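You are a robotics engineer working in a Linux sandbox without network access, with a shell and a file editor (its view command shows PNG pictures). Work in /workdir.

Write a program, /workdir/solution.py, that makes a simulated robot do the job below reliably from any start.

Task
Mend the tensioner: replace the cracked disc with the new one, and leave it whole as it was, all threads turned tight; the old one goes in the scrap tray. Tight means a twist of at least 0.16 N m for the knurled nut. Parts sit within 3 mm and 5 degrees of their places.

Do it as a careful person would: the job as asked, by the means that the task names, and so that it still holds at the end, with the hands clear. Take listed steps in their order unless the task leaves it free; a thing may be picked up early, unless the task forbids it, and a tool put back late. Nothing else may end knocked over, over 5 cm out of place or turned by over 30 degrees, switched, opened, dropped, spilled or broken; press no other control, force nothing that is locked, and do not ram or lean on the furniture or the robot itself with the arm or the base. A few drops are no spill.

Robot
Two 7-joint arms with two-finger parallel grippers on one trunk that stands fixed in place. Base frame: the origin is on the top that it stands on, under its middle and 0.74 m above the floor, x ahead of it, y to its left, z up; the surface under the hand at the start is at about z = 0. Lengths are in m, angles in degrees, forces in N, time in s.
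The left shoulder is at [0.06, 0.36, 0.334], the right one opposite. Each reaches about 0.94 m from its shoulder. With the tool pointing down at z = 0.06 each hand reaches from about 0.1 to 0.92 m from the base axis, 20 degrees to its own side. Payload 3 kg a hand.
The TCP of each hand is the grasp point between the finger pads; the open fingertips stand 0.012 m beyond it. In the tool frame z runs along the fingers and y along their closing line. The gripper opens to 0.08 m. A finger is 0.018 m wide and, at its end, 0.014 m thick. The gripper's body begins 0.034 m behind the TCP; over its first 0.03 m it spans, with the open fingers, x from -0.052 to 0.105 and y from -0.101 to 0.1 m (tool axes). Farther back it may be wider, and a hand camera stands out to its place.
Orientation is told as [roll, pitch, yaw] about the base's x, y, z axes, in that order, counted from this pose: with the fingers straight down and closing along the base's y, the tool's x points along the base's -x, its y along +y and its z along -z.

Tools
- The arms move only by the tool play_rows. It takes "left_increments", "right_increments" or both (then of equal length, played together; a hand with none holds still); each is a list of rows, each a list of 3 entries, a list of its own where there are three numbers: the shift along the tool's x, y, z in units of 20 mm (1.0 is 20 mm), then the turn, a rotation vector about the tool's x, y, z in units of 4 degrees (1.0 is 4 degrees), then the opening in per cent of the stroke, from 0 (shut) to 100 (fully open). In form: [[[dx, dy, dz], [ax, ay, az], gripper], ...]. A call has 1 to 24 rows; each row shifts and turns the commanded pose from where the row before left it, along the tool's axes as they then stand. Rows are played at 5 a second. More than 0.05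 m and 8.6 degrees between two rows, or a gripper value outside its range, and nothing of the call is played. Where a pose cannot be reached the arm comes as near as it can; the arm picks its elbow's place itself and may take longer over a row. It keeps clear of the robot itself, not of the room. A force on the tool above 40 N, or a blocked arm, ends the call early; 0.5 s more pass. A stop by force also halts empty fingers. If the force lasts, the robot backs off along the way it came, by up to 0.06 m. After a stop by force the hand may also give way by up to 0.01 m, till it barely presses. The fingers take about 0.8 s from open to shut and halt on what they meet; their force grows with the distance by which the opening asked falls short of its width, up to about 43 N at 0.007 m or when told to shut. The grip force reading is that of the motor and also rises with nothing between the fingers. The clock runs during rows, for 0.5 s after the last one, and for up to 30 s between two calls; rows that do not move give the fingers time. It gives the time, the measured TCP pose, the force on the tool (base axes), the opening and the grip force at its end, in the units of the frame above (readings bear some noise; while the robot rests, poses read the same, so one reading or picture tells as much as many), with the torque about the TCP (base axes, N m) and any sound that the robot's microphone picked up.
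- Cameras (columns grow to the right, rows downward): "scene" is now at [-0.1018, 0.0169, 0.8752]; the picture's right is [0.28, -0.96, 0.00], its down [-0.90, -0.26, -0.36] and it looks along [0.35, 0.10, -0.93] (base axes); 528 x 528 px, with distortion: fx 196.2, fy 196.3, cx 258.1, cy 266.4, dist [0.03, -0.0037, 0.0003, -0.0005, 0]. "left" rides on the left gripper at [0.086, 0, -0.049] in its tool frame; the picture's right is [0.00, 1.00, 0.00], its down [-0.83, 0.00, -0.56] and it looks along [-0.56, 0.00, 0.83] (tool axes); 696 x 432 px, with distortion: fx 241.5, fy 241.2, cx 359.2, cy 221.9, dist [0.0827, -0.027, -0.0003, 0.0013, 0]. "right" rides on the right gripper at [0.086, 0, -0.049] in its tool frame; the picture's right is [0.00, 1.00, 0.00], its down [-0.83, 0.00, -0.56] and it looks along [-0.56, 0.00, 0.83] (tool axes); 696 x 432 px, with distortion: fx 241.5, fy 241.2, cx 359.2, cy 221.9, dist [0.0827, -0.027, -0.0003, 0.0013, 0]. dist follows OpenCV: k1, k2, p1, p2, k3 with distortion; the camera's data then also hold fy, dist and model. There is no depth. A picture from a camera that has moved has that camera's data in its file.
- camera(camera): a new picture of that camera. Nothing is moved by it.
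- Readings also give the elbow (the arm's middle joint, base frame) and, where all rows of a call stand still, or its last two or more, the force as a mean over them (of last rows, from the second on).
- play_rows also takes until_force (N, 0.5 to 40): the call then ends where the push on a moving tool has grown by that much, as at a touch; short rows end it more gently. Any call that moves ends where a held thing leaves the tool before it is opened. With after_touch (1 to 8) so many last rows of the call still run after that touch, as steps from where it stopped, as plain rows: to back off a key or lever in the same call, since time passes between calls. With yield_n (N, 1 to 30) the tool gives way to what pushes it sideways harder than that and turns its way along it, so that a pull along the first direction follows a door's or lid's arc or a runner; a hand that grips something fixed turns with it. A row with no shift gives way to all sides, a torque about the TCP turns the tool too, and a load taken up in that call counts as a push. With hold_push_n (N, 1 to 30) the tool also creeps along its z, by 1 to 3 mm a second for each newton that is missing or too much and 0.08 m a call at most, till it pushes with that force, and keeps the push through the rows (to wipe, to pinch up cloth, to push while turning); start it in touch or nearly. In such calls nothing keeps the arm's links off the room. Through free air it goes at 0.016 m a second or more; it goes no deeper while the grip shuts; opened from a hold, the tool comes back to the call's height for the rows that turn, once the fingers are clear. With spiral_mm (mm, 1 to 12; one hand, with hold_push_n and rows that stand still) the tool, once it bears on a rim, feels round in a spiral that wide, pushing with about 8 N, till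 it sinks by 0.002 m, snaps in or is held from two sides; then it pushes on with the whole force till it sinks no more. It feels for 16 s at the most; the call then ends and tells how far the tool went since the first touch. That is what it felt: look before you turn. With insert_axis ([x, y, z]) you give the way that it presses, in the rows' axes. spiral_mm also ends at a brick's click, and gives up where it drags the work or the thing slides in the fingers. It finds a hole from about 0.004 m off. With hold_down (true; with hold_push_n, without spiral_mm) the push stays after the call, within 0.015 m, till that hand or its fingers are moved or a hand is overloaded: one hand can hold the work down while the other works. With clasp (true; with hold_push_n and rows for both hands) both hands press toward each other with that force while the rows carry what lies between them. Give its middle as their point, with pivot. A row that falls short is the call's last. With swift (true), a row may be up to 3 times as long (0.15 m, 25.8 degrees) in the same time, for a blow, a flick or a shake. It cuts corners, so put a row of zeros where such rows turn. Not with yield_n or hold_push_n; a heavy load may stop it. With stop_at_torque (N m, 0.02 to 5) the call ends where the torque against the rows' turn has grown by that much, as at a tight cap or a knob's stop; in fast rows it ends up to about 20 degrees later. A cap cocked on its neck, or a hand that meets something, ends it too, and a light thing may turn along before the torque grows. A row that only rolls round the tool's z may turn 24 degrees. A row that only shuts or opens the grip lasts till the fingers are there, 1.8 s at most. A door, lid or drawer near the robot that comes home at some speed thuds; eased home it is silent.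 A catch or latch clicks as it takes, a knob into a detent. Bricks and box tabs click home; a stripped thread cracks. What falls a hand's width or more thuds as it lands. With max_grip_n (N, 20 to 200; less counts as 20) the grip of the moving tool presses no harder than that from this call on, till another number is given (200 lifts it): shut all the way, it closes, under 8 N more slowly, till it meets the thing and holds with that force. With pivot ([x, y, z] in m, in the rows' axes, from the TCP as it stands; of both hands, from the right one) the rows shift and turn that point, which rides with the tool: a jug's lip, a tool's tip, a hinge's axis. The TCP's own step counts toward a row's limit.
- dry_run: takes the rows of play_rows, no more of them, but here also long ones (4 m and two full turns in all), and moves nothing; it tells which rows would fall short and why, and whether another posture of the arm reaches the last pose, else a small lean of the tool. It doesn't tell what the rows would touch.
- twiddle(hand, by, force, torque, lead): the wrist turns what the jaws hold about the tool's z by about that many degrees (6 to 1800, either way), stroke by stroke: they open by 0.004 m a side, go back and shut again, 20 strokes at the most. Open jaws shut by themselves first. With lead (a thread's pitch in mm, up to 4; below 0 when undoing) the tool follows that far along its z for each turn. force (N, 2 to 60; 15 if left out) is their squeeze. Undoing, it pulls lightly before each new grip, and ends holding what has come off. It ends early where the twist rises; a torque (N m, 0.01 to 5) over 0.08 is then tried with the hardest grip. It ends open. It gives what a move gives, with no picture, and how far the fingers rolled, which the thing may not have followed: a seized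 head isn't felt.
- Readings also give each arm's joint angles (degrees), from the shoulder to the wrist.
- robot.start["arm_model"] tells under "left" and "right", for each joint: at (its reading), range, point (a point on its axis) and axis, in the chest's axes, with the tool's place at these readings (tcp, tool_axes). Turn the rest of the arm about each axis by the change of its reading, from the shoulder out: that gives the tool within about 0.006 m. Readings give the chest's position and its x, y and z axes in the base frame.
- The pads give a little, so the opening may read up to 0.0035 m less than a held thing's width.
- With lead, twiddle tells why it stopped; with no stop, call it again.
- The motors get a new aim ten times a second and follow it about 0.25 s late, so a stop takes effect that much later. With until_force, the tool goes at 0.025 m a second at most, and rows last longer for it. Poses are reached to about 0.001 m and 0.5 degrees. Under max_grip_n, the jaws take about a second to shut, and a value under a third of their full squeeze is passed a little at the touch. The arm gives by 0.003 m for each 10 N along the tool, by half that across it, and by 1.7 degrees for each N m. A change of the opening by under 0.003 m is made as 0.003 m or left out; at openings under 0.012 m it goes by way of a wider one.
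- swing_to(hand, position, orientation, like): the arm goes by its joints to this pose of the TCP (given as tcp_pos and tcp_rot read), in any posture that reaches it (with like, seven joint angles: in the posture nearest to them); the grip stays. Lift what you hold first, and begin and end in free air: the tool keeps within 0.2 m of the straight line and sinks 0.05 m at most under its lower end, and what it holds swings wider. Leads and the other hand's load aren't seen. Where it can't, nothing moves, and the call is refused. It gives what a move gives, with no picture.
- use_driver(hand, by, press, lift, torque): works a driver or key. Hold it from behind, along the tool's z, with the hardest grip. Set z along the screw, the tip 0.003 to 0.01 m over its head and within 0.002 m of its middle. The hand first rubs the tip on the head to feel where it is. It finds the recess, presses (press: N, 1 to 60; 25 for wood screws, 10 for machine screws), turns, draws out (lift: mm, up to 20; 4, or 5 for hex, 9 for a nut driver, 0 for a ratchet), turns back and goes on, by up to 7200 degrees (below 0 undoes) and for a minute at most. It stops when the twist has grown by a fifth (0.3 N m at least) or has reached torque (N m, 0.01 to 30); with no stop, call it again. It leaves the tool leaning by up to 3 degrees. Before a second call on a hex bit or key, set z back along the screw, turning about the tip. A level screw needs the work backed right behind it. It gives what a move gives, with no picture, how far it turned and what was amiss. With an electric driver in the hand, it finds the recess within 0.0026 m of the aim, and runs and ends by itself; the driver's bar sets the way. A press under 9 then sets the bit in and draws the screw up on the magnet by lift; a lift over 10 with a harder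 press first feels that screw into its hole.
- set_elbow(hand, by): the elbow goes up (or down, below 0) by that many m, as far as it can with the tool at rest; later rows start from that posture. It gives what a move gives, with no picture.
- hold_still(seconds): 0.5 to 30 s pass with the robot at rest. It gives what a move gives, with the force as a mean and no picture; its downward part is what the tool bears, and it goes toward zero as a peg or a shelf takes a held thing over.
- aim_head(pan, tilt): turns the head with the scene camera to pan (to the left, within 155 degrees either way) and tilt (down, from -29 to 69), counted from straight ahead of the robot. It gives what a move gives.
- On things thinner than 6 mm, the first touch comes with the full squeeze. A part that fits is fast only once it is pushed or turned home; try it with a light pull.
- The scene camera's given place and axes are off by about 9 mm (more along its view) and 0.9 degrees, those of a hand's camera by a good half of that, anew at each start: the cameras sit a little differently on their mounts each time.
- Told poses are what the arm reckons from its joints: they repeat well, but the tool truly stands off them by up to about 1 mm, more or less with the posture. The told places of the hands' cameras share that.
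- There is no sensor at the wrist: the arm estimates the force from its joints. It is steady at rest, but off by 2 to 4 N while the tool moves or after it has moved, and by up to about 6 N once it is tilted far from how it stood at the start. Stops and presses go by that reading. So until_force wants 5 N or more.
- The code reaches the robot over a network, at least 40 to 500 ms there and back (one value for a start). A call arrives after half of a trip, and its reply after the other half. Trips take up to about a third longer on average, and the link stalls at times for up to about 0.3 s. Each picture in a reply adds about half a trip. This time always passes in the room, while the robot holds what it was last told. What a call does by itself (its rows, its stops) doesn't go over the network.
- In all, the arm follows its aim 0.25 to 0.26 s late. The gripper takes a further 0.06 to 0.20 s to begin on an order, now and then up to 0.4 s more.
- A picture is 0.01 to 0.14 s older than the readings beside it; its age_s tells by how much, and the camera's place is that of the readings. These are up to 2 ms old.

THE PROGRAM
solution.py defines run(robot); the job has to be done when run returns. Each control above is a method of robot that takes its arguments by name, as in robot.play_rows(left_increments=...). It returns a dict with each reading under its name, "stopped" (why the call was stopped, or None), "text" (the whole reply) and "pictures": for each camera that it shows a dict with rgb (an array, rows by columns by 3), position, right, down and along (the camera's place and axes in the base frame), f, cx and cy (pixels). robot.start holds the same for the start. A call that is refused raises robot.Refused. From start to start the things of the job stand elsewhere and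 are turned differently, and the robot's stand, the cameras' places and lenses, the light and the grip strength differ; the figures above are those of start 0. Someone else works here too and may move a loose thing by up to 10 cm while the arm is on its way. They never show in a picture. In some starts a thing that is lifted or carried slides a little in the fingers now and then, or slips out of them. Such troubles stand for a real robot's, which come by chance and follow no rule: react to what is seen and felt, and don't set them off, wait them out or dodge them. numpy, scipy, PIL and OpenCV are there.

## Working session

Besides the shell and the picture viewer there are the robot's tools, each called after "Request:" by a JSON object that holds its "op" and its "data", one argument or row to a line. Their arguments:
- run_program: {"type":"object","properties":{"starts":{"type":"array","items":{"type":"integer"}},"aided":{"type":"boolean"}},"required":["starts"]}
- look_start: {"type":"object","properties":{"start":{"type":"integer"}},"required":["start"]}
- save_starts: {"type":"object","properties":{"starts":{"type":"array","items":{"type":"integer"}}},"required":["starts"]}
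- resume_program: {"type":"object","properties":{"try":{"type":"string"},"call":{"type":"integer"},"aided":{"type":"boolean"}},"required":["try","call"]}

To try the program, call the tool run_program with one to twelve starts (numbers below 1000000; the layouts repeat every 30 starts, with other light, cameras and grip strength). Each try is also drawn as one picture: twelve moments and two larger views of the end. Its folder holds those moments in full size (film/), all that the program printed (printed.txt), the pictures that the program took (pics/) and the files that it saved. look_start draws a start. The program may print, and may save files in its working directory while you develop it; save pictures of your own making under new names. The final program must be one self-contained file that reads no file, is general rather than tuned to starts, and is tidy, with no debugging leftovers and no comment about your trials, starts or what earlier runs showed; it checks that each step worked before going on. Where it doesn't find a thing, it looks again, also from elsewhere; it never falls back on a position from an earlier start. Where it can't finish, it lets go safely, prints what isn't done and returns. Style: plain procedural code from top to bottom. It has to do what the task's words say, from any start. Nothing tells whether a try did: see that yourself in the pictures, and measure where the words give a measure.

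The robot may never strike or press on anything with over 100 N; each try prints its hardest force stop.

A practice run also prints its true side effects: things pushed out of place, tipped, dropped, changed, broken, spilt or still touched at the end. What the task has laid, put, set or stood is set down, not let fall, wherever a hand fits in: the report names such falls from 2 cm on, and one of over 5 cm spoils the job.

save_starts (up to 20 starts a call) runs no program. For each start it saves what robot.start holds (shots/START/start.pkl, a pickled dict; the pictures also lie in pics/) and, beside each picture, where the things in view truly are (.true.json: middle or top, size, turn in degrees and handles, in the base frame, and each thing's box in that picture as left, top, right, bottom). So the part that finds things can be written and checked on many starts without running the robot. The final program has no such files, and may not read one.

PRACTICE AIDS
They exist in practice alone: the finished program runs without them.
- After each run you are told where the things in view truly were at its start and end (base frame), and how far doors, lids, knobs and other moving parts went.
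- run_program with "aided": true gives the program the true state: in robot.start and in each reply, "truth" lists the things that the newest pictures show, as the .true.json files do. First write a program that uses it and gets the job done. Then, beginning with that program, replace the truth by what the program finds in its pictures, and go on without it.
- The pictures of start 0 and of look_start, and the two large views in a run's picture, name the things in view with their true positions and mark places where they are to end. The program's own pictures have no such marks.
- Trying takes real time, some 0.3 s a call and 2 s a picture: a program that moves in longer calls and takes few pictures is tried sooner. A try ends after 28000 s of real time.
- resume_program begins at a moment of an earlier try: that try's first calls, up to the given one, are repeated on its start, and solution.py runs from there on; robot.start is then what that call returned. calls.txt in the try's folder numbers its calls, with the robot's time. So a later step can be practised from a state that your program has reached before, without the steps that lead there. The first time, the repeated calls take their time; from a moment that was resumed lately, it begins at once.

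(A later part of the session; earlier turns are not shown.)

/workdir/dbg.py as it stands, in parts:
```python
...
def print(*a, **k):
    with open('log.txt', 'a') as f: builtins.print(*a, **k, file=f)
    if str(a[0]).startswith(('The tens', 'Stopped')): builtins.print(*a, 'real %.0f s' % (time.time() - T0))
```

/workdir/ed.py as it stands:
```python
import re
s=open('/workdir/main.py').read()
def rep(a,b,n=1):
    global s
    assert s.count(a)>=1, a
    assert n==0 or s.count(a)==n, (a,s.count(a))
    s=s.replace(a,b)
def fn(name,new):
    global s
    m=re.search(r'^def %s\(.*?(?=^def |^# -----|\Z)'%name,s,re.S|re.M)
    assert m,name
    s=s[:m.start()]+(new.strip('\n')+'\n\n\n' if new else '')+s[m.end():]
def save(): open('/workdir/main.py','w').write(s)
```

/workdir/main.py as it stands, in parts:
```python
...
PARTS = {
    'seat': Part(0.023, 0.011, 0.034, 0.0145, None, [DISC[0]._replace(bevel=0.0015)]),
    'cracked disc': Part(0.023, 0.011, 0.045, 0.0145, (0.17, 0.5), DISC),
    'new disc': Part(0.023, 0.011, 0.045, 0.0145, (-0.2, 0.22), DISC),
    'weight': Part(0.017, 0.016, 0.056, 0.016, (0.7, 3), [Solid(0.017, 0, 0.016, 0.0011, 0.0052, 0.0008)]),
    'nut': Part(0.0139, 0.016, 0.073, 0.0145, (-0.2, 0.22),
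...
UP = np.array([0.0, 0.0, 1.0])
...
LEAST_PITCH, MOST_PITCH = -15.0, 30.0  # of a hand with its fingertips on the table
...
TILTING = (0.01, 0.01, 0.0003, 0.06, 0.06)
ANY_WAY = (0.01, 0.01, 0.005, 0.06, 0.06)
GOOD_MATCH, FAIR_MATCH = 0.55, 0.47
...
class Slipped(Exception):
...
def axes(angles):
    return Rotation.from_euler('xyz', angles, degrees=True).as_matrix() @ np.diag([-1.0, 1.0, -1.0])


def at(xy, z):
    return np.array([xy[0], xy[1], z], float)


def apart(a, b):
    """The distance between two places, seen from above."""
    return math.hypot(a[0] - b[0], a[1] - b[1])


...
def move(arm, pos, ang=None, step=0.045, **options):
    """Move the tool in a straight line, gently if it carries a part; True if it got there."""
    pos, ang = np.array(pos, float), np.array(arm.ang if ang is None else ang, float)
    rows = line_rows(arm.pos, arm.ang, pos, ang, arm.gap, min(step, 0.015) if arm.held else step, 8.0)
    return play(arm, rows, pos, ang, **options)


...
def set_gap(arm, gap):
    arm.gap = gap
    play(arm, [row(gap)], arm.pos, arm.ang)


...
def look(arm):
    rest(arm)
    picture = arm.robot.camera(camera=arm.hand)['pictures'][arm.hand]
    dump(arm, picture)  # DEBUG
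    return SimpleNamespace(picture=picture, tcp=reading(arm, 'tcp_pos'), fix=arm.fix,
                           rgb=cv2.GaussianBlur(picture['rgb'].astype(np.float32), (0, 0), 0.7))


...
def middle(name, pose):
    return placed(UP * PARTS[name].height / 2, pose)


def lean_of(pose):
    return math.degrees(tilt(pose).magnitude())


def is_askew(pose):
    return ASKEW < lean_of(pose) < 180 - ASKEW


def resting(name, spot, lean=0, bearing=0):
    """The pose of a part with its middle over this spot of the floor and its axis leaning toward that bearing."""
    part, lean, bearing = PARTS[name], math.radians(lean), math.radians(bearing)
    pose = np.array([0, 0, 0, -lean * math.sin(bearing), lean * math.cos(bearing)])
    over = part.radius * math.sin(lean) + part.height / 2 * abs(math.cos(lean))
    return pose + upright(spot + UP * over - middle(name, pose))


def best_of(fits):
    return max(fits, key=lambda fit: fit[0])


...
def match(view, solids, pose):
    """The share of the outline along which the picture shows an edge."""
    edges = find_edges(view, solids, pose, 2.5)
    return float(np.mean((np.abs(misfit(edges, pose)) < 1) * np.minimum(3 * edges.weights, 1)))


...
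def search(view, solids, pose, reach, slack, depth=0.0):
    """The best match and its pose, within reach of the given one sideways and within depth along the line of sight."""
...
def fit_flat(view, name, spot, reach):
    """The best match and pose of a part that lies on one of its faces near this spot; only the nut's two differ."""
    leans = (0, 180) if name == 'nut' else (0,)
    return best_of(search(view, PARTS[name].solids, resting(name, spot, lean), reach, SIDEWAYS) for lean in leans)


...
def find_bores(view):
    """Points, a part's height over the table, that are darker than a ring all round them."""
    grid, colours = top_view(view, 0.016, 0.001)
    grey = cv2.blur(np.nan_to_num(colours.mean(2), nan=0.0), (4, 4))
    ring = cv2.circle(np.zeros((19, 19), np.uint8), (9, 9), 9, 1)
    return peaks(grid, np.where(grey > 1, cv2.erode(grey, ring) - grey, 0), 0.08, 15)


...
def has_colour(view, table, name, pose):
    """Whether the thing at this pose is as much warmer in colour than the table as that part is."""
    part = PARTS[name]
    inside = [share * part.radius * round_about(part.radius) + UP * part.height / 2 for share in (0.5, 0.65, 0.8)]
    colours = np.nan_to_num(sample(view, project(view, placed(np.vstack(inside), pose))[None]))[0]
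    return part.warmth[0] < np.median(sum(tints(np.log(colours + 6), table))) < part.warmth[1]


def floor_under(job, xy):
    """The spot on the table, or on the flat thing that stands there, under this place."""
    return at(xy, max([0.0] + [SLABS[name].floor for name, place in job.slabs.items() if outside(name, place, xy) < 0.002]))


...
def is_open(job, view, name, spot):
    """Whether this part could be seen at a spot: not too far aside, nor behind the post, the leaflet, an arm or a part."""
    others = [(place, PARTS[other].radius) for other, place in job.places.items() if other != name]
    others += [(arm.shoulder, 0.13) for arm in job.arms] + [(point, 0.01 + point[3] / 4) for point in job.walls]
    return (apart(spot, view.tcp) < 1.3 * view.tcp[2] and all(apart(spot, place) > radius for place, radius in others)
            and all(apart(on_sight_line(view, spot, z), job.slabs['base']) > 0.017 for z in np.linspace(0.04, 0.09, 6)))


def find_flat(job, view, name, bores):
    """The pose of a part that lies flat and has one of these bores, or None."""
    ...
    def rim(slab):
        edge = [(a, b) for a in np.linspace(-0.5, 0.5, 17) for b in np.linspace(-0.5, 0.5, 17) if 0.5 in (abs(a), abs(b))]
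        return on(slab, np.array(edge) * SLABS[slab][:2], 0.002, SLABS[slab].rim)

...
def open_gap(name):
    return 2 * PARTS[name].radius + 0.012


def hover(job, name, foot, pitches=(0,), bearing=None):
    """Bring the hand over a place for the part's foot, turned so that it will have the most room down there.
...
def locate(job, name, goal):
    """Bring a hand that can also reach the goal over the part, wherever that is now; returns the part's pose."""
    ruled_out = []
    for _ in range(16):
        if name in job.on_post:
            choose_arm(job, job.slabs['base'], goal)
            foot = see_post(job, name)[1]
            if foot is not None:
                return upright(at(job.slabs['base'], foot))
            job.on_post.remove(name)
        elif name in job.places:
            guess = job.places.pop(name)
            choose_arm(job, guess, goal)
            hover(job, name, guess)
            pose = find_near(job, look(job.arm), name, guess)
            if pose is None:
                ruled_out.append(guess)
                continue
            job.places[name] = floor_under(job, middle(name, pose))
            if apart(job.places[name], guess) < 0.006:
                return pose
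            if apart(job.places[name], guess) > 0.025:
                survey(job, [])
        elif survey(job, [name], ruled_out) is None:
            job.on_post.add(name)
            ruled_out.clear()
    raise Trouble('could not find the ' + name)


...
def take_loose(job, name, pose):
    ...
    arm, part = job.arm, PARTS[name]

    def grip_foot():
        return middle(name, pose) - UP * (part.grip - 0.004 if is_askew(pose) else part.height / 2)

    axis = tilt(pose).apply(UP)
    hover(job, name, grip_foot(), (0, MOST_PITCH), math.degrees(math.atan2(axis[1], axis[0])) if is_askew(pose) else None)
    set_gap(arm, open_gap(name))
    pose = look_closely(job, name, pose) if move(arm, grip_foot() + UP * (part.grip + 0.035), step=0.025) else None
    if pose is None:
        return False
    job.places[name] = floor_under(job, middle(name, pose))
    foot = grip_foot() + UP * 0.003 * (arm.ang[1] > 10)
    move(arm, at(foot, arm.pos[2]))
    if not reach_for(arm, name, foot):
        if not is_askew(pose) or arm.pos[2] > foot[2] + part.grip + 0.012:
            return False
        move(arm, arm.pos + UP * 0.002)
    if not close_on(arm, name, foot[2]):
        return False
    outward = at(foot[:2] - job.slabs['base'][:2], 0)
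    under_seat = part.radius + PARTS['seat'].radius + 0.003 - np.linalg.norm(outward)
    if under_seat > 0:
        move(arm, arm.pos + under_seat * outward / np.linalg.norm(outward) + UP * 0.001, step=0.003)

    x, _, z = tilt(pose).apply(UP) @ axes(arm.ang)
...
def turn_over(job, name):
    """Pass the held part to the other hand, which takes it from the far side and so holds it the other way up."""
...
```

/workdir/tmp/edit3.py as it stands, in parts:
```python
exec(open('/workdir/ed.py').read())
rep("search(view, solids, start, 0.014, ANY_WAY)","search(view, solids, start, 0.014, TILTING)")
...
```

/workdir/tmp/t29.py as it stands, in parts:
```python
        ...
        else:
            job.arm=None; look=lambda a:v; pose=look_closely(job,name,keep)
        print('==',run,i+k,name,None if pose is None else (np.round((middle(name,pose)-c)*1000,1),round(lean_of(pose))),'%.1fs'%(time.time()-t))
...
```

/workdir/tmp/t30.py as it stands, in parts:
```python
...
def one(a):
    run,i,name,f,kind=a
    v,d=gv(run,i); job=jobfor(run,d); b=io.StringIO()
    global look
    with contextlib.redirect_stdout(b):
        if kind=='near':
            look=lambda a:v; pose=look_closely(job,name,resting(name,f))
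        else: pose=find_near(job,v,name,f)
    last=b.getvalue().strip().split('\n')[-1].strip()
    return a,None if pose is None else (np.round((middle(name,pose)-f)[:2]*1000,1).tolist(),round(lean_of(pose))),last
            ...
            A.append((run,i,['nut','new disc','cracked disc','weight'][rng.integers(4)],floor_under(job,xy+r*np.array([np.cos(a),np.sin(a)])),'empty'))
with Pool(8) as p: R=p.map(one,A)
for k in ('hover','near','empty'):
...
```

```bash
cd /workdir && cat > tmp/edit4.py <<'E'
exec(open('/workdir/ed.py').read())
fn('find_near','''
def fit_askew(job, view, name, spot):
    """The best match and pose of a part that leans on something at this spot, or stands on its rim."""
    fits = [(0.0, None)]
    for lean in (20, 40, 65, 90, 140):
        for bearing in range(0, 360, 30):
            lowest = spot - PARTS[name].radius * axes((0, lean, bearing))[:, 0]
            start = resting(name, at(spot, floor_under(job, lowest)[2]), lean, bearing)
            score, pose = search(view, PARTS[name].solids, start, 0.014, TILTING)
            if has_colour(view, job.arm.table, name, pose) and is_open(job, view, name, middle(name, pose)):
                fits.append((score, pose))
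    print('   askew', name, ['%.2f/%.0f' % (f[0], lean_of(f[1])) for f in sorted(fits[1:], key=lambda f: -f[0])[:3]])  # DEBUG
    return best_of(fits)


def find_near(job, view, name, spot):
    """The pose of a part that lies flat anywhere near this spot, or askew right at it; else None."""
    flat = find_flat(job, view, name, find_bores(view))
    to_beat = 0.12 + (GOOD_MATCH if flat is None else match(view, PARTS[name].solids, flat))
    score, askew = fit_askew(job, view, name, spot) if to_beat < 0.87 else (0.0, None)
    return askew if score > to_beat else flat
''')
rep("job.slabs['base']) > 0.017 for z in","job.slabs['base']) > 0.012 for z in")
rep('''            hover(job, name, guess)
''','''            hover(job, name, guess, (0, MOST_PITCH))
''')
fn('look_closely','''
def grip_foot(name, pose):
    """Where the foot of an upright part would be that is gripped at the same place as this one."""
    return middle(name, pose) - UP * (PARTS[name].grip - 0.004 if is_askew(pose) else PARTS[name].height / 2)


def look_closely(job, name, pose):
    """Measure a loose part once more, from just above it; returns its pose, or None if it isn't there."""
    arm, part, spot = job.arm, PARTS[name], floor_under(job, middle(name, pose))
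    set_gap(arm, open_gap(name))
    if not move(arm, grip_foot(name, pose) + UP * (part.grip + 0.035), step=0.025):
        return None
    view = look(arm)
    flat_score, flat = fit_flat(view, name, spot, 0.006)
    score, other = fit_askew(job, view, name, spot) if is_askew(pose) else search(view, part.solids, flat, 0.006, ANY_WAY, 0.012)
    print('   near', name, '%.2f %.2f' % (score, flat_score), np.round(flat[:3] * 1000, 1), round(lean_of(flat)), other is not None and (np.round(other[:3] * 1000, 1), round(lean_of(other))))  # DEBUG
    if score > max(flat_score + 0.1, GOOD_MATCH) and middle(name, other)[2] > part.height / 2 - 0.002:
        if is_askew(other) or abs(other[2] - flat[2]) > 0.004:
            return other
    return flat if flat_score > GOOD_MATCH else None
''')
a=s.index("    def grip_foot():"); b=s.index("    move(arm, at(foot, arm.pos[2]))\n    if not reach_for")
s=s[:a].rstrip('\n')+'''
    pose = look_closely(job, name, pose)
    if pose is not None and is_askew(pose):
        hover(job, name, grip_foot(name, pose), (0, MOST_PITCH), math.degrees(math.atan2(-pose[3], pose[4])))
        pose = look_closely(job, name, pose)
    if pose is None:
        return False
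    job.places[name] = floor_under(job, middle(name, pose))
    foot = grip_foot(name, pose) + UP * 0.003 * arm.ang[1] / MOST_PITCH
'''+s[b:]
save()
E
python3 tmp/edit4.py; sed -i 's/job.arm=None; look=lambda a:v;/look=lambda a:v; set_gap=move=lambda *a,**k:True;/' tmp/t29.py; python3 tmp/t29.py | grep "=="; sed -i 's/with Pool(8) as p: R=p.map(one,A)/set_gap=move=lambda *a,**k:True\nR=list(map(one,A))/' tmp/t30.py; time python3 tmp/t30.py
```

```text
== 019_start0 9 nut (array([-0.6,  0.1,  0. ]), 180) 2.6s
== 019_start0 10 nut (array([ 0.7,  3.7, -9. ]), 21) 2.4s
== 019_start0 11 nut (array([-0.7,  0. ,  0. ]), 180) 1.9s
== 019_start0 29 cracked disc (array([ 1.3,  0.4, -2.4]), 34) 2.8s
== 019_start0 30 cracked disc (array([ 0.3,  1.9, -2.3]), 34) 3.2s
== 019_start0 31 cracked disc (array([-1.6,  0.3,  0.1]), 40) 1.6s
== 019_start8 29 cracked disc (array([-0.7, -0.2,  0.6]), 38) 2.5s
== 019_start8 30 cracked disc (array([ 0.2, -0.9, -2. ]), 37) 2.4s
== 019_start8 31 cracked disc (array([-0.4, -0.1,  0.3]), 38) 1.6s
== 019_start7 19 weight (array([ 0.2, -0.5, -0.4]), 92) 2.5s
== 019_start7 20 weight (array([ 0.5,  0. , -0.9]), 91) 2.4s
== 019_start7 21 weight (array([ 0.5, -0.4, -0.4]), 92) 1.6s
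== 019_start8 9 nut (array([-0.7, -1.4, -0.4]), 92) 1.9s
== 019_start8 10 nut (array([-0.7,  0.3,  1.9]), 63) 2.1s
== 019_start8 11 nut (array([ 0.6,  0.7, -1.1]), 94) 1.7s
== 019_start6 23 weight None 2.1s
== 019_start6 24 weight None 2.3s
== 019_start6 25 weight None 0.1s
hover 43
   31 15 nut ([0.4, -0.0], 180) find nut 62 0.80 [ 85.5 -40.7  16. ] 180
   31 39 nut ([-0.3, -0.0], 180) askew nut ['0.80/18', '0.80/19', '0.78/159']
   31 41 nut ([-0.1, -0.1], 180) find nut 53 0.78 [170.1 -14.4  16. ] 180
   31 45 nut ([-0.3, -0.1], 180) askew nut ['0.77/19', '0.77/19', '0.74/35']
   31 53 nut ([-0.1, 0.0], 180) find nut 44 0.80 [192.3 -60.   16. ] 180
   31 55 nut ([-0.0, 0.0], 180) find nut 49 0.77 [192.2 -60.1  16. ] 180
   31 57 nut ([0.0, -0.0], 180) find nut 40 0.76 [192.2 -60.   16. ] 180
   31 59 nut ([0.1, -0.0], 16) askew nut ['0.82/16', '0.82/21', '0.80/16']
   31 61 nut ([-0.1, -0.0], 180) find nut 57 0.78 [192.4 -60.1  16. ] 180
   32 26 weight ([0.0, -0.0], 0) askew weight ['0.84/3', '0.82/9', '0.76/7']
   32 34 nut ([0.0, -0.0], 0) askew nut ['0.73/41', '0.71/41', '0.70/42']
   34 22 new disc ([2.6, 0.5], 19) askew new disc ['0.99/19', '0.99/19', '0.99/19']
near 37
   31 16 nut ([0.6, 0.1], 180) near nut 0.82 0.82 [ 85.9 -40.8  16. ] 180 (array([ 86. , -40.7,  15.9]), 179)
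   31 40 nut ([0.5, -0.1], 180) near nut 0.65 0.62 [170.5 -14.6  16. ] 180 (array([168.2, -14.6,  18.6]), 178)
   31 42 nut ([0.6, -0.1], 180) near nut 0.76 0.76 [170.5 -14.6  16. ] 180 (array([170.5, -14.6,  16. ]), 179)
   31 46 nut ([0.7, -0.1], 180) near nut 0.78 0.77 [192.6 -60.2  16. ] 180 (array([191.1, -60.1,  17.5]), 180)
   31 54 nut ([0.7, 0.0], 180) near nut 0.80 0.76 [192.6 -60.4  16. ] 180 (array([191.7, -60.4,  16.9]), 180)
   31 56 nut ([0.6, 0.1], 180) near nut 0.76 0.75 [192.8 -60.5  16. ] 180 (array([193.2, -60.5,  15.6]), 179)
   31 58 nut ([0.7, 0.0], 180) near nut 0.74 0.73 [192.5 -60.5  16. ] 180 (array([190.4, -60.5,  18.1]), 179)
   31 60 nut ([0.7, -0.1], 180) near nut 0.79 0.81 [192.5 -60.3  16. ] 180 (array([192.7, -60.3,  15.7]), 178)
   31 62 nut ([0.7, 0.0], 180) near nut 0.72 0.71 [192.4 -60.3  16. ] 180 (array([191. , -60.3,  17.5]), 180)
   32 31 nut None near nut 0.39 0.37 [205.1  14.8   0. ] 0 (array([205.2,  14.6,  -0.2]), 1)
   34 23 new disc ([4.1, -0.4], 19) near new disc 0.99 0.41 [ 235.3 -246.6    8. ] 0 (array([ 234.6, -248.6,    7.4]), 19)
   65 27 new disc None near new disc 0.09 0.08 [346.2 102.7   0. ] 0 (array([344.9,  99.3,  -2.6]), 2)
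empty 40
   31 22 weight ([-113.3, 111.7], 0) find weight 61 0.78 [184.7  60.    0. ] 0
   31 30 weight ([-130.3, 47.4], 0) askew weight []
   34 17 weight ([118.9, 23.0], 0) find weight 36 0.90 [ 304.  -105.6    0. ] 0
   34 33 nut ([15.4, 150.6], 0) askew nut []
   37 11 new disc ([-7.8, -137.8], 0) find new disc 35 0.92 [297.9 -66.9   8. ] 0
real	2m6.069s
user	2m4.629s
sys	0m1.576s
```

```bash
cd /workdir && cat > exp_slip.py <<'E'

RNG = [None]; LEFT = [3]; FLIP = [False]
_play, _run, _park = play, run, park
def play(arm, rows, pos, ang, **options):
    if arm.held and LEFT[0] and not options and apart(pos, arm.pos) > 0.05 and pos[2] < 0.13 and arm.pos[2] < 0.13 and abs(ang[1]) < 5 and RNG[0].random() < 0.55:
        LEFT[0] -= 1
        k = int(RNG[0].integers(0, min(len(rows), 20)))
        rows = [list(r) for r in rows[:k + 2]]
        for r in rows[k:]: r[2] = (2 * PARTS[arm.held].radius + 0.01) / 0.0008
        print('INJECT', arm.held, k, 'of', len(rows))
    return _play(arm, rows, pos, ang, **options)
def park(job, name, pitch=0):
    if name == 'nut' and FLIP[0]:
        FLIP[0] = False
        print('INJECT flip')
        turn_over(job, name)
    return _park(job, name, pitch)
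class Proxy:
    def __init__(s, r): s.r = r; s.last = {}
    def __getattr__(s, n): return getattr(s.r, n)
    def camera(s, **k):
        r = s.r.camera(**k)
        for t in r.get('truth') or []:
            if t['name'] in ('knurled nut', 'brass weight', 'cracked disc', 'disc'):
                now = (t['centre'], t['tilt'])
                if s.last.get(t['name'], now) != now and t['centre'][2] < 0.1: print('      TRUE', t['name'], *now)
                s.last[t['name']] = now
        return r
def run(robot):
    post = [t for t in robot.start['truth'] if t['name'] == 'tensioner base'][0]['centre']
    RNG[0] = np.random.default_rng(int(post[0] * 1e4) + SEED)
    FLIP[0] = RNG[0].random() < PFLIP
    _run(Proxy(robot))
E
(cat main.py dbg.py; echo "SEED, PFLIP = 0, 0.5"; cat exp_slip.py) > solution.py && python3 -m py_compile solution.py && echo ok
```

```text
ok
```

Request:
{"op": "run_program", "data": {
  "starts": [0,2,3,6,7,8,9,10],
  "aided": true
}}

```text
start 0: the program ran to its end; ended at 390 s after 215 calls; force stops 0; side effects: none; picture: runs/020_start0/film.png
truly, at the start (base frame, m): tensioner base middle [0.3, 0.111, 0.043], turned -74.0 degrees; seat plate middle [0.3, 0.111, 0.039], turned -74.0 degrees; disc middle [0.394, -0.078, 0.014], turned -79.0 degrees; brass weight middle [0.3, 0.111, 0.064], turned -74.0 degrees; knurled nut middle [0.3, 0.111, 0.081], turned -74.0 degrees; cracked disc middle [0.3, 0.111, 0.05], turned -74.0 degrees; scrap tin top [0.312, 0.303, 0.004], turned -61.0 degrees; tensioner leaflet middle [0.605, 0.013, 0.133], turned -84.0 degrees; scrap tray middle [0.312, 0.303, 0.013], turned -61.0 degrees; tensioner parts board middle [0.353, -0.104, 0.008], turned -71.0 degrees
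truly, at the end (base frame, m): tensioner base middle [0.3, 0.111, 0.043], turned -74.0 degrees; seat plate middle [0.3, 0.111, 0.039], turned -74.0 degrees; disc middle [0.394, -0.078, 0.014], turned -79.0 degrees; brass weight middle [0.3, 0.111, 0.064], turned -72.0 degrees; knurled nut middle [0.185, 0.045, 0.008], turned -12.0 degrees; cracked disc middle [0.3, 0.111, 0.05], turned -74.0 degrees; scrap tin top [0.312, 0.303, 0.004], turned -61.0 degrees; scrap tray middle [0.312, 0.303, 0.013], turned -61.0 degrees
Stopped: could not find the weight. Not done: take the weight off; put the cracked disc in the scrap tray; fit the new disc; fit the weight; fit the nut; turn the nut tight; check the scrap tray. real 863 s

start 2: the program ran to its end; ended at 836 s after 493 calls; force stops 0; side effects: none; picture: runs/020_start2/film.png
truly, at the start (base frame, m): tensioner base middle [0.309, 0.022, 0.043], turned -78.0 degrees; disc middle [0.35, -0.188, 0.014], turned -64.0 degrees; brass weight middle [0.309, 0.022, 0.064], turned -78.0 degrees; knurled nut middle [0.309, 0.022, 0.081], turned -78.0 degrees; cracked disc middle [0.309, 0.022, 0.05], turned -78.0 degrees; scrap tin top [0.289, 0.214, 0.004], turned -58.0 degrees; tensioner leaflet middle [0.588, 0.028, 0.133], turned -96.0 degrees; tensioner parts board middle [0.355, -0.189, 0.008], turned -100.0 degrees; scrap tray middle [0.289, 0.214, 0.013], turned -58.0 degrees
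truly, at the end (base frame, m): tensioner base middle [0.309, 0.023, 0.043], turned -78.0 degrees; seat plate middle [0.309, 0.022, 0.039], turned -78.0 degrees; disc middle [0.309, 0.023, 0.05], turned -83.0 degrees; brass weight middle [0.309, 0.022, 0.064], turned -75.0 degrees; knurled nut middle [0.309, 0.023, 0.081], turned -50.0 degrees; cracked disc middle [0.286, 0.214, 0.01], turned 158.0 degrees; scrap tin top [0.289, 0.214, 0.004], turned -59.0 degrees
The tensioner is mended, its nut is tight, and the cracked disc lies in the scrap tray. real 1875 s

start 3: the program ran to its end; ended at 702 s after 451 calls; force stops 0; side effects: none; picture: runs/020_start3/film.png
truly, at the start (base frame, m): tensioner base middle [0.282, -0.074, 0.043], turned -115.0 degrees; disc middle [0.317, -0.306, 0.014], turned -42.0 degrees; brass weight middle [0.282, -0.074, 0.064], turned -115.0 degrees; knurled nut middle [0.282, -0.074, 0.081], turned -115.0 degrees; cracked disc middle [0.282, -0.074, 0.05], turned -115.0 degrees; scrap tin top [0.322, 0.145, 0.004], turned -83.0 degrees; tensioner leaflet middle [0.574, -0.148, 0.133], turned -103.0 degrees; tensioner parts board middle [0.322, -0.282, 0.008], turned -86.0 degrees
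truly, at the end (base frame, m): tensioner base middle [0.281, -0.074, 0.043], turned -115.0 degrees; seat plate middle [0.281, -0.073, 0.039], turned -116.0 degrees; disc middle [0.281, -0.074, 0.05], turned -35.0 degrees; brass weight middle [0.281, -0.074, 0.064], turned -111.0 degrees; knurled nut middle [0.281, -0.074, 0.081], turned -100.0 degrees; cracked disc middle [0.322, 0.144, 0.01], turned -156.0 degrees; scrap tin top [0.322, 0.145, 0.004], turned -83.0 degrees
The tensioner is mended, its nut is tight, and the cracked disc lies in the scrap tray. real 1684 s

start 6: the program ran to its end; ended at 510 s after 321 calls; force stops 0; side effects: tensioner worn was dropped, not set down; picture: runs/020_start6/film.png
truly, at the start (base frame, m): tensioner base middle [0.212, 0.063, 0.043], turned -57.0 degrees; disc middle [0.262, -0.082, 0.014], turned -80.0 degrees; brass weight middle [0.212, 0.063, 0.064], turned -57.0 degrees; knurled nut middle [0.212, 0.063, 0.081], turned -57.0 degrees; cracked disc middle [0.212, 0.063, 0.05], turned -57.0 degrees; scrap tin top [0.266, 0.258, 0.004], turned -85.0 degrees; tensioner leaflet middle [0.539, -0.031, 0.133], turned -94.0 degrees; scrap tray middle [0.266, 0.258, 0.013], turned -85.0 degrees
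truly, at the end (base frame, m): tensioner base middle [0.212, 0.063, 0.043], turned -57.0 degrees; seat plate middle [0.212, 0.063, 0.04], turned -57.0 degrees; disc middle [0.262, -0.082, 0.014], turned -80.0 degrees; brass weight middle [0.381, 0.239, 0.008], turned -57.0 degrees; knurled nut middle [0.381, 0.165, 0.008], turned -26.0 degrees; cracked disc middle [0.284, 0.227, 0.01], turned -132.0 degrees; scrap tin top [0.266, 0.259, 0.004], turned -86.0 degrees
Stopped: could not take hold of the cracked disc. Not done: put the cracked disc in the scrap tray; fit the new disc; fit the weight; fit the nut; turn the nut tight; check the scrap tray. real 1055 s

start 7: the program ran to its end; ended at 444 s after 339 calls; force stops 0; side effects: none; picture: runs/020_start7/film.png
truly, at the start (base frame, m): tensioner base middle [0.336, 0.068, 0.043], turned -136.0 degrees; disc middle [0.298, -0.068, 0.014], turned -174.0 degrees; brass weight middle [0.336, 0.068, 0.064], turned -136.0 degrees; knurled nut middle [0.336, 0.068, 0.081], turned -136.0 degrees; cracked disc middle [0.336, 0.068, 0.05], turned -136.0 degrees; scrap tin top [0.298, 0.297, 0.004], turned -80.0 degrees; tensioner leaflet middle [0.542, 0.124, 0.133], turned -88.0 degrees; scrap tray middle [0.298, 0.297, 0.013], turned -80.0 degrees
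truly, at the end (base frame, m): tensioner base middle [0.336, 0.068, 0.043], turned -136.0 degrees; seat plate middle [0.336, 0.067, 0.04], turned -120.0 degrees; disc middle [0.326, 0.017, 0.024], turned -99.0 degrees; brass weight middle [0.139, -0.03, 0.008], turned -170.0 degrees; knurled nut middle [0.185, 0.03, 0.008], turned -134.0 degrees; cracked disc middle [0.298, 0.297, 0.01], turned -165.0 degrees; scrap tin top [0.298, 0.297, 0.004], turned -80.0 degrees; scrap tray middle [0.298, 0.297, 0.013], turned -80.0 degrees
Stopped: could not take hold of the new disc. Not done: fit the new disc; fit the weight; fit the nut; turn the nut tight; check the scrap tray. real 982 s

start 8: the program ran to its end; ended at 275 s after 229 calls; force stops 0; side effects: tensioner weight is still touched; picture: runs/020_start8/film.png
truly, at the start (base frame, m): tensioner base middle [0.3, -0.017, 0.043], turned -64.0 degrees; disc middle [0.25, -0.245, 0.014], turned -16.0 degrees; brass weight middle [0.3, -0.017, 0.064], turned -64.0 degrees; knurled nut middle [0.3, -0.017, 0.081], turned -64.0 degrees; cracked disc middle [0.3, -0.017, 0.05], turned -64.0 degrees; scrap tin top [0.301, 0.197, 0.004], turned -83.0 degrees; tensioner leaflet middle [0.548, -0.034, 0.133], turned -93.0 degrees; tensioner parts board middle [0.273, -0.236, 0.008], turned -63.0 degrees; scrap tray middle [0.301, 0.197, 0.013], turned -83.0 degrees
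truly, at the end (base frame, m): tensioner base middle [0.3, -0.017, 0.043], turned -64.0 degrees; seat plate middle [0.3, -0.017, 0.04], turned -66.0 degrees; disc middle [0.25, -0.245, 0.014], turned -16.0 degrees; brass weight middle [0.045, 0.043, 0.017], turned 169.0 degrees; knurled nut middle [0.188, -0.015, 0.008], turned -32.0 degrees; cracked disc middle [0.3, -0.017, 0.051], turned -66.0 degrees; scrap tin top [0.301, 0.197, 0.004], turned -83.0 degrees
Stopped: the hand could not get over the place of the weight. Not done: take the weight off; put the cracked disc in the scrap tray; fit the new disc; fit the weight; fit the nut; turn the nut tight; check the scrap tray. real 724 s

start 9: the program ran to its end; ended at 569 s after 380 calls; force stops 0; side effects: none; picture: runs/020_start9/film.png
truly, at the start (base frame, m): tensioner base middle [0.132, -0.062, 0.043], turned -80.0 degrees; disc middle [0.258, -0.182, 0.014], turned -57.0 degrees; brass weight middle [0.132, -0.062, 0.064], turned -80.0 degrees; knurled nut middle [0.132, -0.062, 0.081], turned -80.0 degrees; cracked disc middle [0.132, -0.062, 0.05], turned -80.0 degrees; scrap tin top [0.237, 0.143, 0.004], turned -98.0 degrees; tensioner leaflet middle [0.481, 0.028, 0.133], turned -81.0 degrees; tensioner parts board middle [0.227, -0.255, 0.008], turned -87.0 degrees
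truly, at the end (base frame, m): tensioner base middle [0.135, -0.062, 0.043], turned -66.0 degrees; disc middle [0.134, -0.062, 0.05], turned -32.0 degrees; brass weight middle [0.134, -0.062, 0.064], turned -15.0 degrees; knurled nut middle [0.302, -0.057, 0.008], turned 105.0 degrees; cracked disc middle [0.236, 0.141, 0.01], turned -16.0 degrees; scrap tin top [0.237, 0.143, 0.004], turned -98.0 degrees
Stopped: row 9 steps farther than a row can; nothing moved. Not done: fit the nut; turn the nut tight; check the scrap tray. real 1292 s

start 10: the program ran to its end; ended at 457 s after 331 calls; force stops 0; side effects: tensioner worn was dropped, not set down; picture: runs/020_start10/film.png
truly, at the start (base frame, m): tensioner base middle [0.422, -0.027, 0.043], turned -97.0 degrees; disc middle [0.341, -0.182, 0.014], turned 85.0 degrees; brass weight middle [0.422, -0.027, 0.064], turned -97.0 degrees; knurled nut middle [0.422, -0.027, 0.081], turned -97.0 degrees; cracked disc middle [0.422, -0.027, 0.05], turned -97.0 degrees; scrap tin top [0.332, 0.148, 0.004], turned -83.0 degrees; tensioner leaflet middle [0.619, -0.005, 0.133], turned -88.0 degrees; tensioner parts board middle [0.313, -0.255, 0.008], turned -95.0 degrees; scrap tray middle [0.332, 0.148, 0.013], turned -83.0 degrees
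truly, at the end (base frame, m): tensioner base middle [0.422, -0.027, 0.043], turned -97.0 degrees; seat plate middle [0.422, -0.027, 0.04], turned -97.0 degrees; disc middle [0.341, -0.182, 0.014], turned 85.0 degrees; brass weight middle [0.305, -0.105, 0.008], turned -107.0 degrees; knurled nut middle [0.304, -0.03, 0.008], turned 1.0 degrees; cracked disc middle [0.334, 0.118, 0.01], turned -140.0 degrees; scrap tin top [0.332, 0.149, 0.004], turned -83.0 degrees
Stopped: could not take hold of the cracked disc. Not done: put the cracked disc in the scrap tray; fit the new disc; fit the weight; fit the nut; turn the nut tight; check the scrap tray. real 979 s
```

```bash
cd /workdir && cat > lg.sh <<'E'
#!/bin/bash
# lg.sh run from_pattern nlines
grep -v -E "^   slab|stroke|^ -?[0-9]|swung" runs/$1/log.txt | awk -v p="$2" -v k="${4:-1}" '$0 ~ p {c++} c>=k' | head -${3:-40} | sed -E 's/ F \[[^]]*\]//; s/\(right hand\)|\(left hand\)//; s/\/[0-9]+ \[/ [/; s/array//' | cut -c1-170
E
chmod +x lg.sh; ./lg.sh 020_start0 INJECT 45; echo ......; ./lg.sh 020_start6 "INJECT cracked" 22
```

```text
INJECT flip
r offers t175 [351.0, -0.3, 299.9] [90.0, -45.1, 0.0] w 0.0269 33.5 
l closed on nut t184 [351.3, 13.1, 300.3] [-90.2, 45.0, 0.1] w 0.0267 33.8 
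l hover nut clear 1.00 t199 [185.7, 44.9, 125.2] [-0.1, 0.0, 0.1] w 0.0267 33.4 
l stop t205 [184.8, 44.6, 14.4] [0.0, 0.0, 0.1] w 0.0267 33.7 ['stopped in row 8 : touch']
l set down nut t205 [184.8, 44.6, 14.4] [0.0, 0.0, 0.1] w 0.0267 33.7 ['stopped in row 8 : touch']
      TRUE knurled nut [0.185, 0.045, 0.008] 180
  v13 t208 [185.0, 45.0, 74.0] 0
   find nut 21 0.70 [185.4  44.7  16. ] 180
l hover weight clear 1.00 t211 [300.8, 111.6, 124.9] [-0.1, 0.1, 0.1] w 0.0367 0.0 
  v14 t213 [301.0, 111.0, 125.0] 0
   post weight 0.89 [300.  110.7] 0.056 bare 0.71 home 0.89
      foot 0.0557
l closed on weight t221 [300.2, 110.9, 71.6] [0.0, 0.0, 0.1] w 0.0328 33.9 
      TRUE cracked disc [0.3, 0.111, 0.051] 0
  v15 t225 [300.0, 111.0, 125.0] 0
   post weight 0.88 [300.  110.9] None bare 0.88 home 0.73
INJECT weight 0 of 2
l SLIPPED weight t227 [281.0, 89.5, 125.1] [0.0, -0.1, 0.2] w 0.0437 0.0 
l hover weight clear 0.29 t233 [280.6, 89.6, 125.2] [0.1, 29.9, -150.5] w 0.0437 0.0 
      TRUE brass weight [0.3, 0.111, 0.064] 0
      TRUE cracked disc [0.3, 0.111, 0.05] 0
  v16 t234 [281.0, 90.0, 125.0] -150
   find weight 20 0.55 None False
   askew weight ['0.34/140']
  v17 t245 [280.0, -0.0, 350.0] 0
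   find weight 6 0.55 None False
   changes [[272.0, 234.0], [254.0, 270.0], [474.0, 178.0], [452.0, 218.0], [454.0, 186.0], [574.0, -270.0], [266.0, 50.0], [340.0, 38.0], [244.0, -48.0], [536.0, -222.0]
r hover weight clear -0.17 t260 [273.0, 234.0, 125.4] [0.0, 30.0, 10.0] w 0.0368 0.1 
  v18 t262 [273.0, 234.0, 126.0] 10
   find weight 15 0.55 None False
   askew weight []
  v19 t270 [280.0, 0.0, 349.0] 0
   find weight 1 0.55 None False
   changes [[552.0, -266.0], [588.0, -252.0], [460.0, -210.0]]
r hover weight clear 0.50 t276 [551.9, -265.3, 124.7] [0.0, 0.0, 60.1] w 0.08 0.1 
  v20 t277 [552.0, -265.0, 125.0] 60
   find weight 11 0.55 None False
   askew weight []
  v21 t284 [280.0, 0.0, 350.0] 0
   find weight 2 0.55 None False
   changes [[586.0, -252.0], [484.0, -174.0], [302.0, 362.0], [478.0, 268.0], [514.0, 292.0]]
r hover weight clear -0.27 t290 [585.9, -252.6, 125.5] [0.1, -0.3, 29.7] w 0.08 0.0 
  v22 t291 [586.0, -253.0, 126.0] 30
   find weight 11 0.55 None False
......
INJECT cracked disc 8 of 10
r SLIPPED cracked disc t292 [249.4, 199.2, 124.4] [-0.1, -0.1, 28.5] w 0.056 0.0 ['heard: thud']
r hover cracked disc clear 0.34 t298 [249.4, 199.6, 125.2] [0.2, -0.1, 179.8] w 0.056 0.0 
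      TRUE cracked disc [0.254, 0.127, 0.006] 180
  v19 t299 [249.0, 200.0, 125.0] 180
   find cracked disc 8 0.93 [253.6 127.    0. ] 0
  v20 t308 [281.0, 0.0, 349.0] 0
r hover cracked disc clear -0.07 t313 [254.3, 126.6, 125.1] [-0.1, 30.2, 19.8] w 0.08 0.1 
  v21 t314 [254.0, 126.0, 125.0] 20
   find cracked disc 23 0.84 [254.2 127.    0. ] 0
  v22 t320 [254.0, 127.0, 49.0] 20
   near cracked disc 0.85 0.80 [254.1 127.3   0. ] 0 (([254.4, 127.5,  -0.8]), 2)
r closed on cracked disc t327 [254.1, 127.5, 17.7] [-0.1, 30.1, 19.8] w 0.0439 26.1 
r hover cracked disc clear 0.84 t334 [380.2, 59.9, 125.0] [0.1, 30.0, 179.7] w 0.0439 26.0 
r stop t341 [379.8, 60.3, 19.7] [0.1, 30.3, -179.9] w 0.0437 25.3 ['stopped in row 14 : touch']
r set down cracked disc t341 [379.8, 60.3, 19.7] [0.1, 30.3, -179.9] w 0.0437 25.3 ['stopped in row 14 : touch']
      TRUE cracked disc [0.381, 0.06, 0.006] 180
  v23 t344 [380.0, 60.0, 74.0] -180
   find cracked disc 11 0.77 [380.3  60.4   0. ] 0
r hover cracked disc clear 0.72 t353 [380.3, 60.6, 125.6] [0.3, 0.4, -0.2] w 0.0547 0.1 
  v24 t354 [380.0, 60.0, 125.0] 0
   find cracked disc 20 0.83 [380.6  60.4   0. ] 0
```

```bash
cd /workdir && ./lg.sh 020_start6 "INJECT cracked" 50 | tail -28; echo ......7; ./lg.sh 020_start7 "INJECT new" 26
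```

```text
  v25 t359 [381.0, 60.0, 50.0] 0
   near cracked disc 0.93 0.90 [380.8  60.3   0. ] 0 (([ 3.809e+02,  6.030e+01, -2.000e-01]), 1)
r closed on cracked disc t366 [380.9, 60.4, 14.3] [0.3, 0.4, 0.0] w 0.0439 26.2 
INJECT cracked disc 13 of 15
r SLIPPED cracked disc t373 [270.1, 244.5, 123.9] [-0.4, 0.0, 37.5] w 0.0559 0.1 ['heard: thud']
r hover cracked disc clear 0.25 t377 [271.0, 244.5, 125.4] [0.0, -0.2, 139.9] w 0.0559 0.1 
      TRUE cracked disc [0.284, 0.227, 0.01] 180
  v26 t379 [271.0, 244.0, 126.0] 140
   find cracked disc 9 0.57 [283.9 226.6   4. ] 0
   askew cracked disc ['0.74/19', '0.69/16', '0.62/23']
r hover cracked disc clear -0.17 t386 [283.3, 229.0, 125.3] [0.1, 0.2, -0.2] w 0.0559 0.1 
  v27 t387 [283.0, 229.0, 125.0] 0
   find cracked disc 21 0.82 [283.5 226.9   4. ] 0
  v28 t392 [284.0, 227.0, 54.0] 0
   near cracked disc 0.86 0.86 [283.7 226.8   4. ] 0 (([285.1, 226.9,   2.5]), 1)
r stop t396 [283.9, 226.6, 37.2] [0.1, 0.2, 0.0] w 0.0589 0.1 ['stopped in row 6 : touch']
r hover cracked disc clear -0.17 t400 [283.6, 226.7, 125.3] [0.1, 0.2, 0.0] w 0.0549 0.0 
  v29 t401 [284.0, 227.0, 125.0] 0
   find cracked disc 23 0.85 [283.4 226.5   4. ] 0
  v30 t406 [283.0, 226.0, 53.0] 0
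   near cracked disc 0.90 0.88 [283.7 226.4   4. ] 0 (([284.2, 226.4,   3.4]), 0)
r stop t411 [283.4, 226.6, 37.1] [0.0, -0.2, 0.0] w 0.058 0.2 ['stopped in row 6 : touch']
r hover cracked disc clear -0.17 t415 [284.1, 226.6, 125.1] [0.0, -0.2, 0.0] w 0.0549 0.1 
  v31 t416 [284.0, 227.0, 125.0] 0
   find cracked disc 23 0.84 [283.3 226.8   4. ] 0
  v32 t421 [284.0, 227.0, 54.0] 0
   near cracked disc 0.88 0.85 [283.8 226.7   4. ] 0 (([285. , 226.9,   2.8]), 1)
r stop t425 [283.4, 226.8, 37.1] [-0.1, 0.1, 0.0] w 0.058 0.0 ['stopped in row 6 : touch']
......7
INJECT new disc 13 of 15
r SLIPPED new disc t329 [336.2, 68.6, 125.5] [0.0, 0.4, 0.1] w 0.0559 0.0 
      TRUE disc [0.326, 0.017, 0.024] 180
  v29 t331 [336.0, 68.0, 126.0] 0
   post new disc 0.88 [335.8  68.4] None bare 0.88 home 0.61
  v30 t336 [279.0, -0.0, 349.0] 0
   find new disc 12 0.97 [326.4  16.5  18. ] 0
r hover new disc clear -0.47 t341 [326.6, 16.5, 124.8] [0.0, -0.1, 20.2] w 0.0798 0.0 
  v31 t342 [327.0, 16.0, 125.0] 20
   find new disc 49 0.93 [326.1  17.   18. ] 0
  v32 t347 [326.0, 17.0, 68.0] 20
   near new disc 0.90 0.88 [326.1  16.9  18. ] 0 (([326.2,  16.9,  17.8]), 0)
r stop t350 [326.0, 17.7, 57.3] [0.2, -0.2, 20.2] w 0.0578 0.5 ['stopped in row 5 : touch']
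r hover new disc clear -0.47 t353 [326.8, 16.4, 124.9] [-0.3, -0.1, 19.6] w 0.0547 0.1 
  v33 t354 [327.0, 16.0, 125.0] 20
   find new disc 52 1.00 [326.1  16.9  18. ] 0
  v34 t359 [326.0, 17.0, 68.0] 20
   near new disc 0.89 0.88 [326.2  16.8  18. ] 0 (([326.4,  16.9,  17.7]), 0)
r stop t362 [326.8, 18.0, 57.4] [0.1, -0.3, 19.8] w 0.0578 0.3 ['stopped in row 5 : touch']
r hover new disc clear -0.47 t365 [325.8, 15.8, 124.3] [-0.4, 0.1, 19.8] w 0.0547 0.1 
  v35 t366 [326.0, 16.0, 124.0] 20
   find new disc 63 0.96 [326.2  16.8  18. ] 0
  v36 t371 [326.0, 16.0, 67.0] 20
   near new disc 0.86 0.86 [326.2  17.1  18. ] 0 (([326.3,  17.2,  17.8]), 0)
r stop t374 [326.2, 17.3, 57.6] [-0.2, 0.4, 19.9] w 0.0578 0.4 ['stopped in row 5 : touch']
r hover new disc clear -0.47 t378 [325.5, 16.3, 124.7] [-0.3, -0.1, 19.9] w 0.0547 0.0 
```

```bash
cd /workdir && ./lg.sh 020_start8 "INJECT wei" 30; echo ......9; grep -n INJECT runs/020_start9/log.txt;  ./lg.sh 020_start9 "INJECT" 400 | tail -22
```

```text
INJECT weight 0 of 2
l SLIPPED weight t232 [273.4, -5.5, 125.7] [0.0, -0.1, -0.1] w 0.0435 0.2 
l hover weight clear -0.11 t238 [273.1, -5.9, 125.4] [0.1, 29.7, -170.1] w 0.0435 0.0 
      TRUE brass weight [0.046, 0.043, 0.017] 90
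      TRUE knurled nut [0.188, -0.015, 0.008] 180
      TRUE cracked disc [0.3, -0.017, 0.051] 0
  v16 t239 [273.0, -6.0, 125.0] -170
   find weight 17 0.55 None False
   askew weight ['0.41/88', '0.39/89', '0.38/76']
  v17 t249 [280.0, -1.0, 350.0] 0
   find weight 14 0.55 None False
   changes [[54.0, 34.0], [30.0, 44.0], [292.0, 234.0], [314.0, 110.0], [544.0, -296.0], [572.0, -284.0], [534.0, 234.0], [532.0, 256.0], [508.0, 228.0], [460.0, -230.0],
Stopped: the hand could not get over the place of the weight. Not done: take the weight off; put the cracked disc in the scrap tray; fit the new disc; fit the weight; fit
......9
71:INJECT flip
150:INJECT weight 11 of 13
  v38 t507 [135.0, -62.0, 125.0] 0
   post weight 0.89 [135.  -62.2] 0.056 bare 0.69 home 0.89
      foot 0.0560
l hover nut clear 1.00 t509 [305.5, -59.1, 125.2] [-0.2, 0.2, 0.1] w 0.0425 0.0 
  v39 t510 [305.0, -59.0, 125.0] 0
   find nut 17 0.56 [220.8 -11.   16. ] 180
   askew nut ['0.12/66', '0.09/65', '0.09/91']
  v40 t516 [281.0, -1.0, 350.0] 0
l hover nut clear 0.80 t524 [220.6, -10.8, 125.2] [-0.1, 0.2, -150.2] w 0.0795 0.0 
  v41 t525 [221.0, -11.0, 125.0] -150
   find nut 18 0.77 [220.9 -11.4  16. ] 180
  v42 t529 [221.0, -12.0, 49.0] -150
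   near nut 0.81 0.79 [220.6 -11.6  16. ] 180 (([221.3, -11.2,  16.8]), 180)
l closed on nut t539 [219.6, -11.1, 15.1] [0.0, 0.3, -150.1] w 0.0263 43.5 
Stopped: row 9 steps farther than a row can; nothing moved. Not done: fit the nut; turn the nut tight; check the scrap tray.
l stop t547 [179.7, -113.2, 228.6] [-7.1, -48.7, -81.5] w 0.0263 41.2 ['left hand out of reach, approached as far as the arm can: row 5 (row 5: joint 1 at its end (1 is a
l hover nut clear 0.19 t553 [305.0, -59.2, 124.9] [0.1, 0.1, -30.1] w 0.0263 42.0 
l stop t557 [305.2, -58.1, 20.9] [0.1, 0.1, -30.0] w 0.0263 41.6 ['stopped in row 3 : touch']
l set down nut t557 [305.2, -58.1, 20.9] [0.1, 0.1, -30.0] w 0.0263 41.6 ['stopped in row 3 : touch']
      TRUE knurled nut [0.302, -0.057, 0.008] 180
  v43 t560 [305.0, -59.0, 74.0] -30
   find nut 16 0.68 [302.6 -56.5  16. ] 180
```

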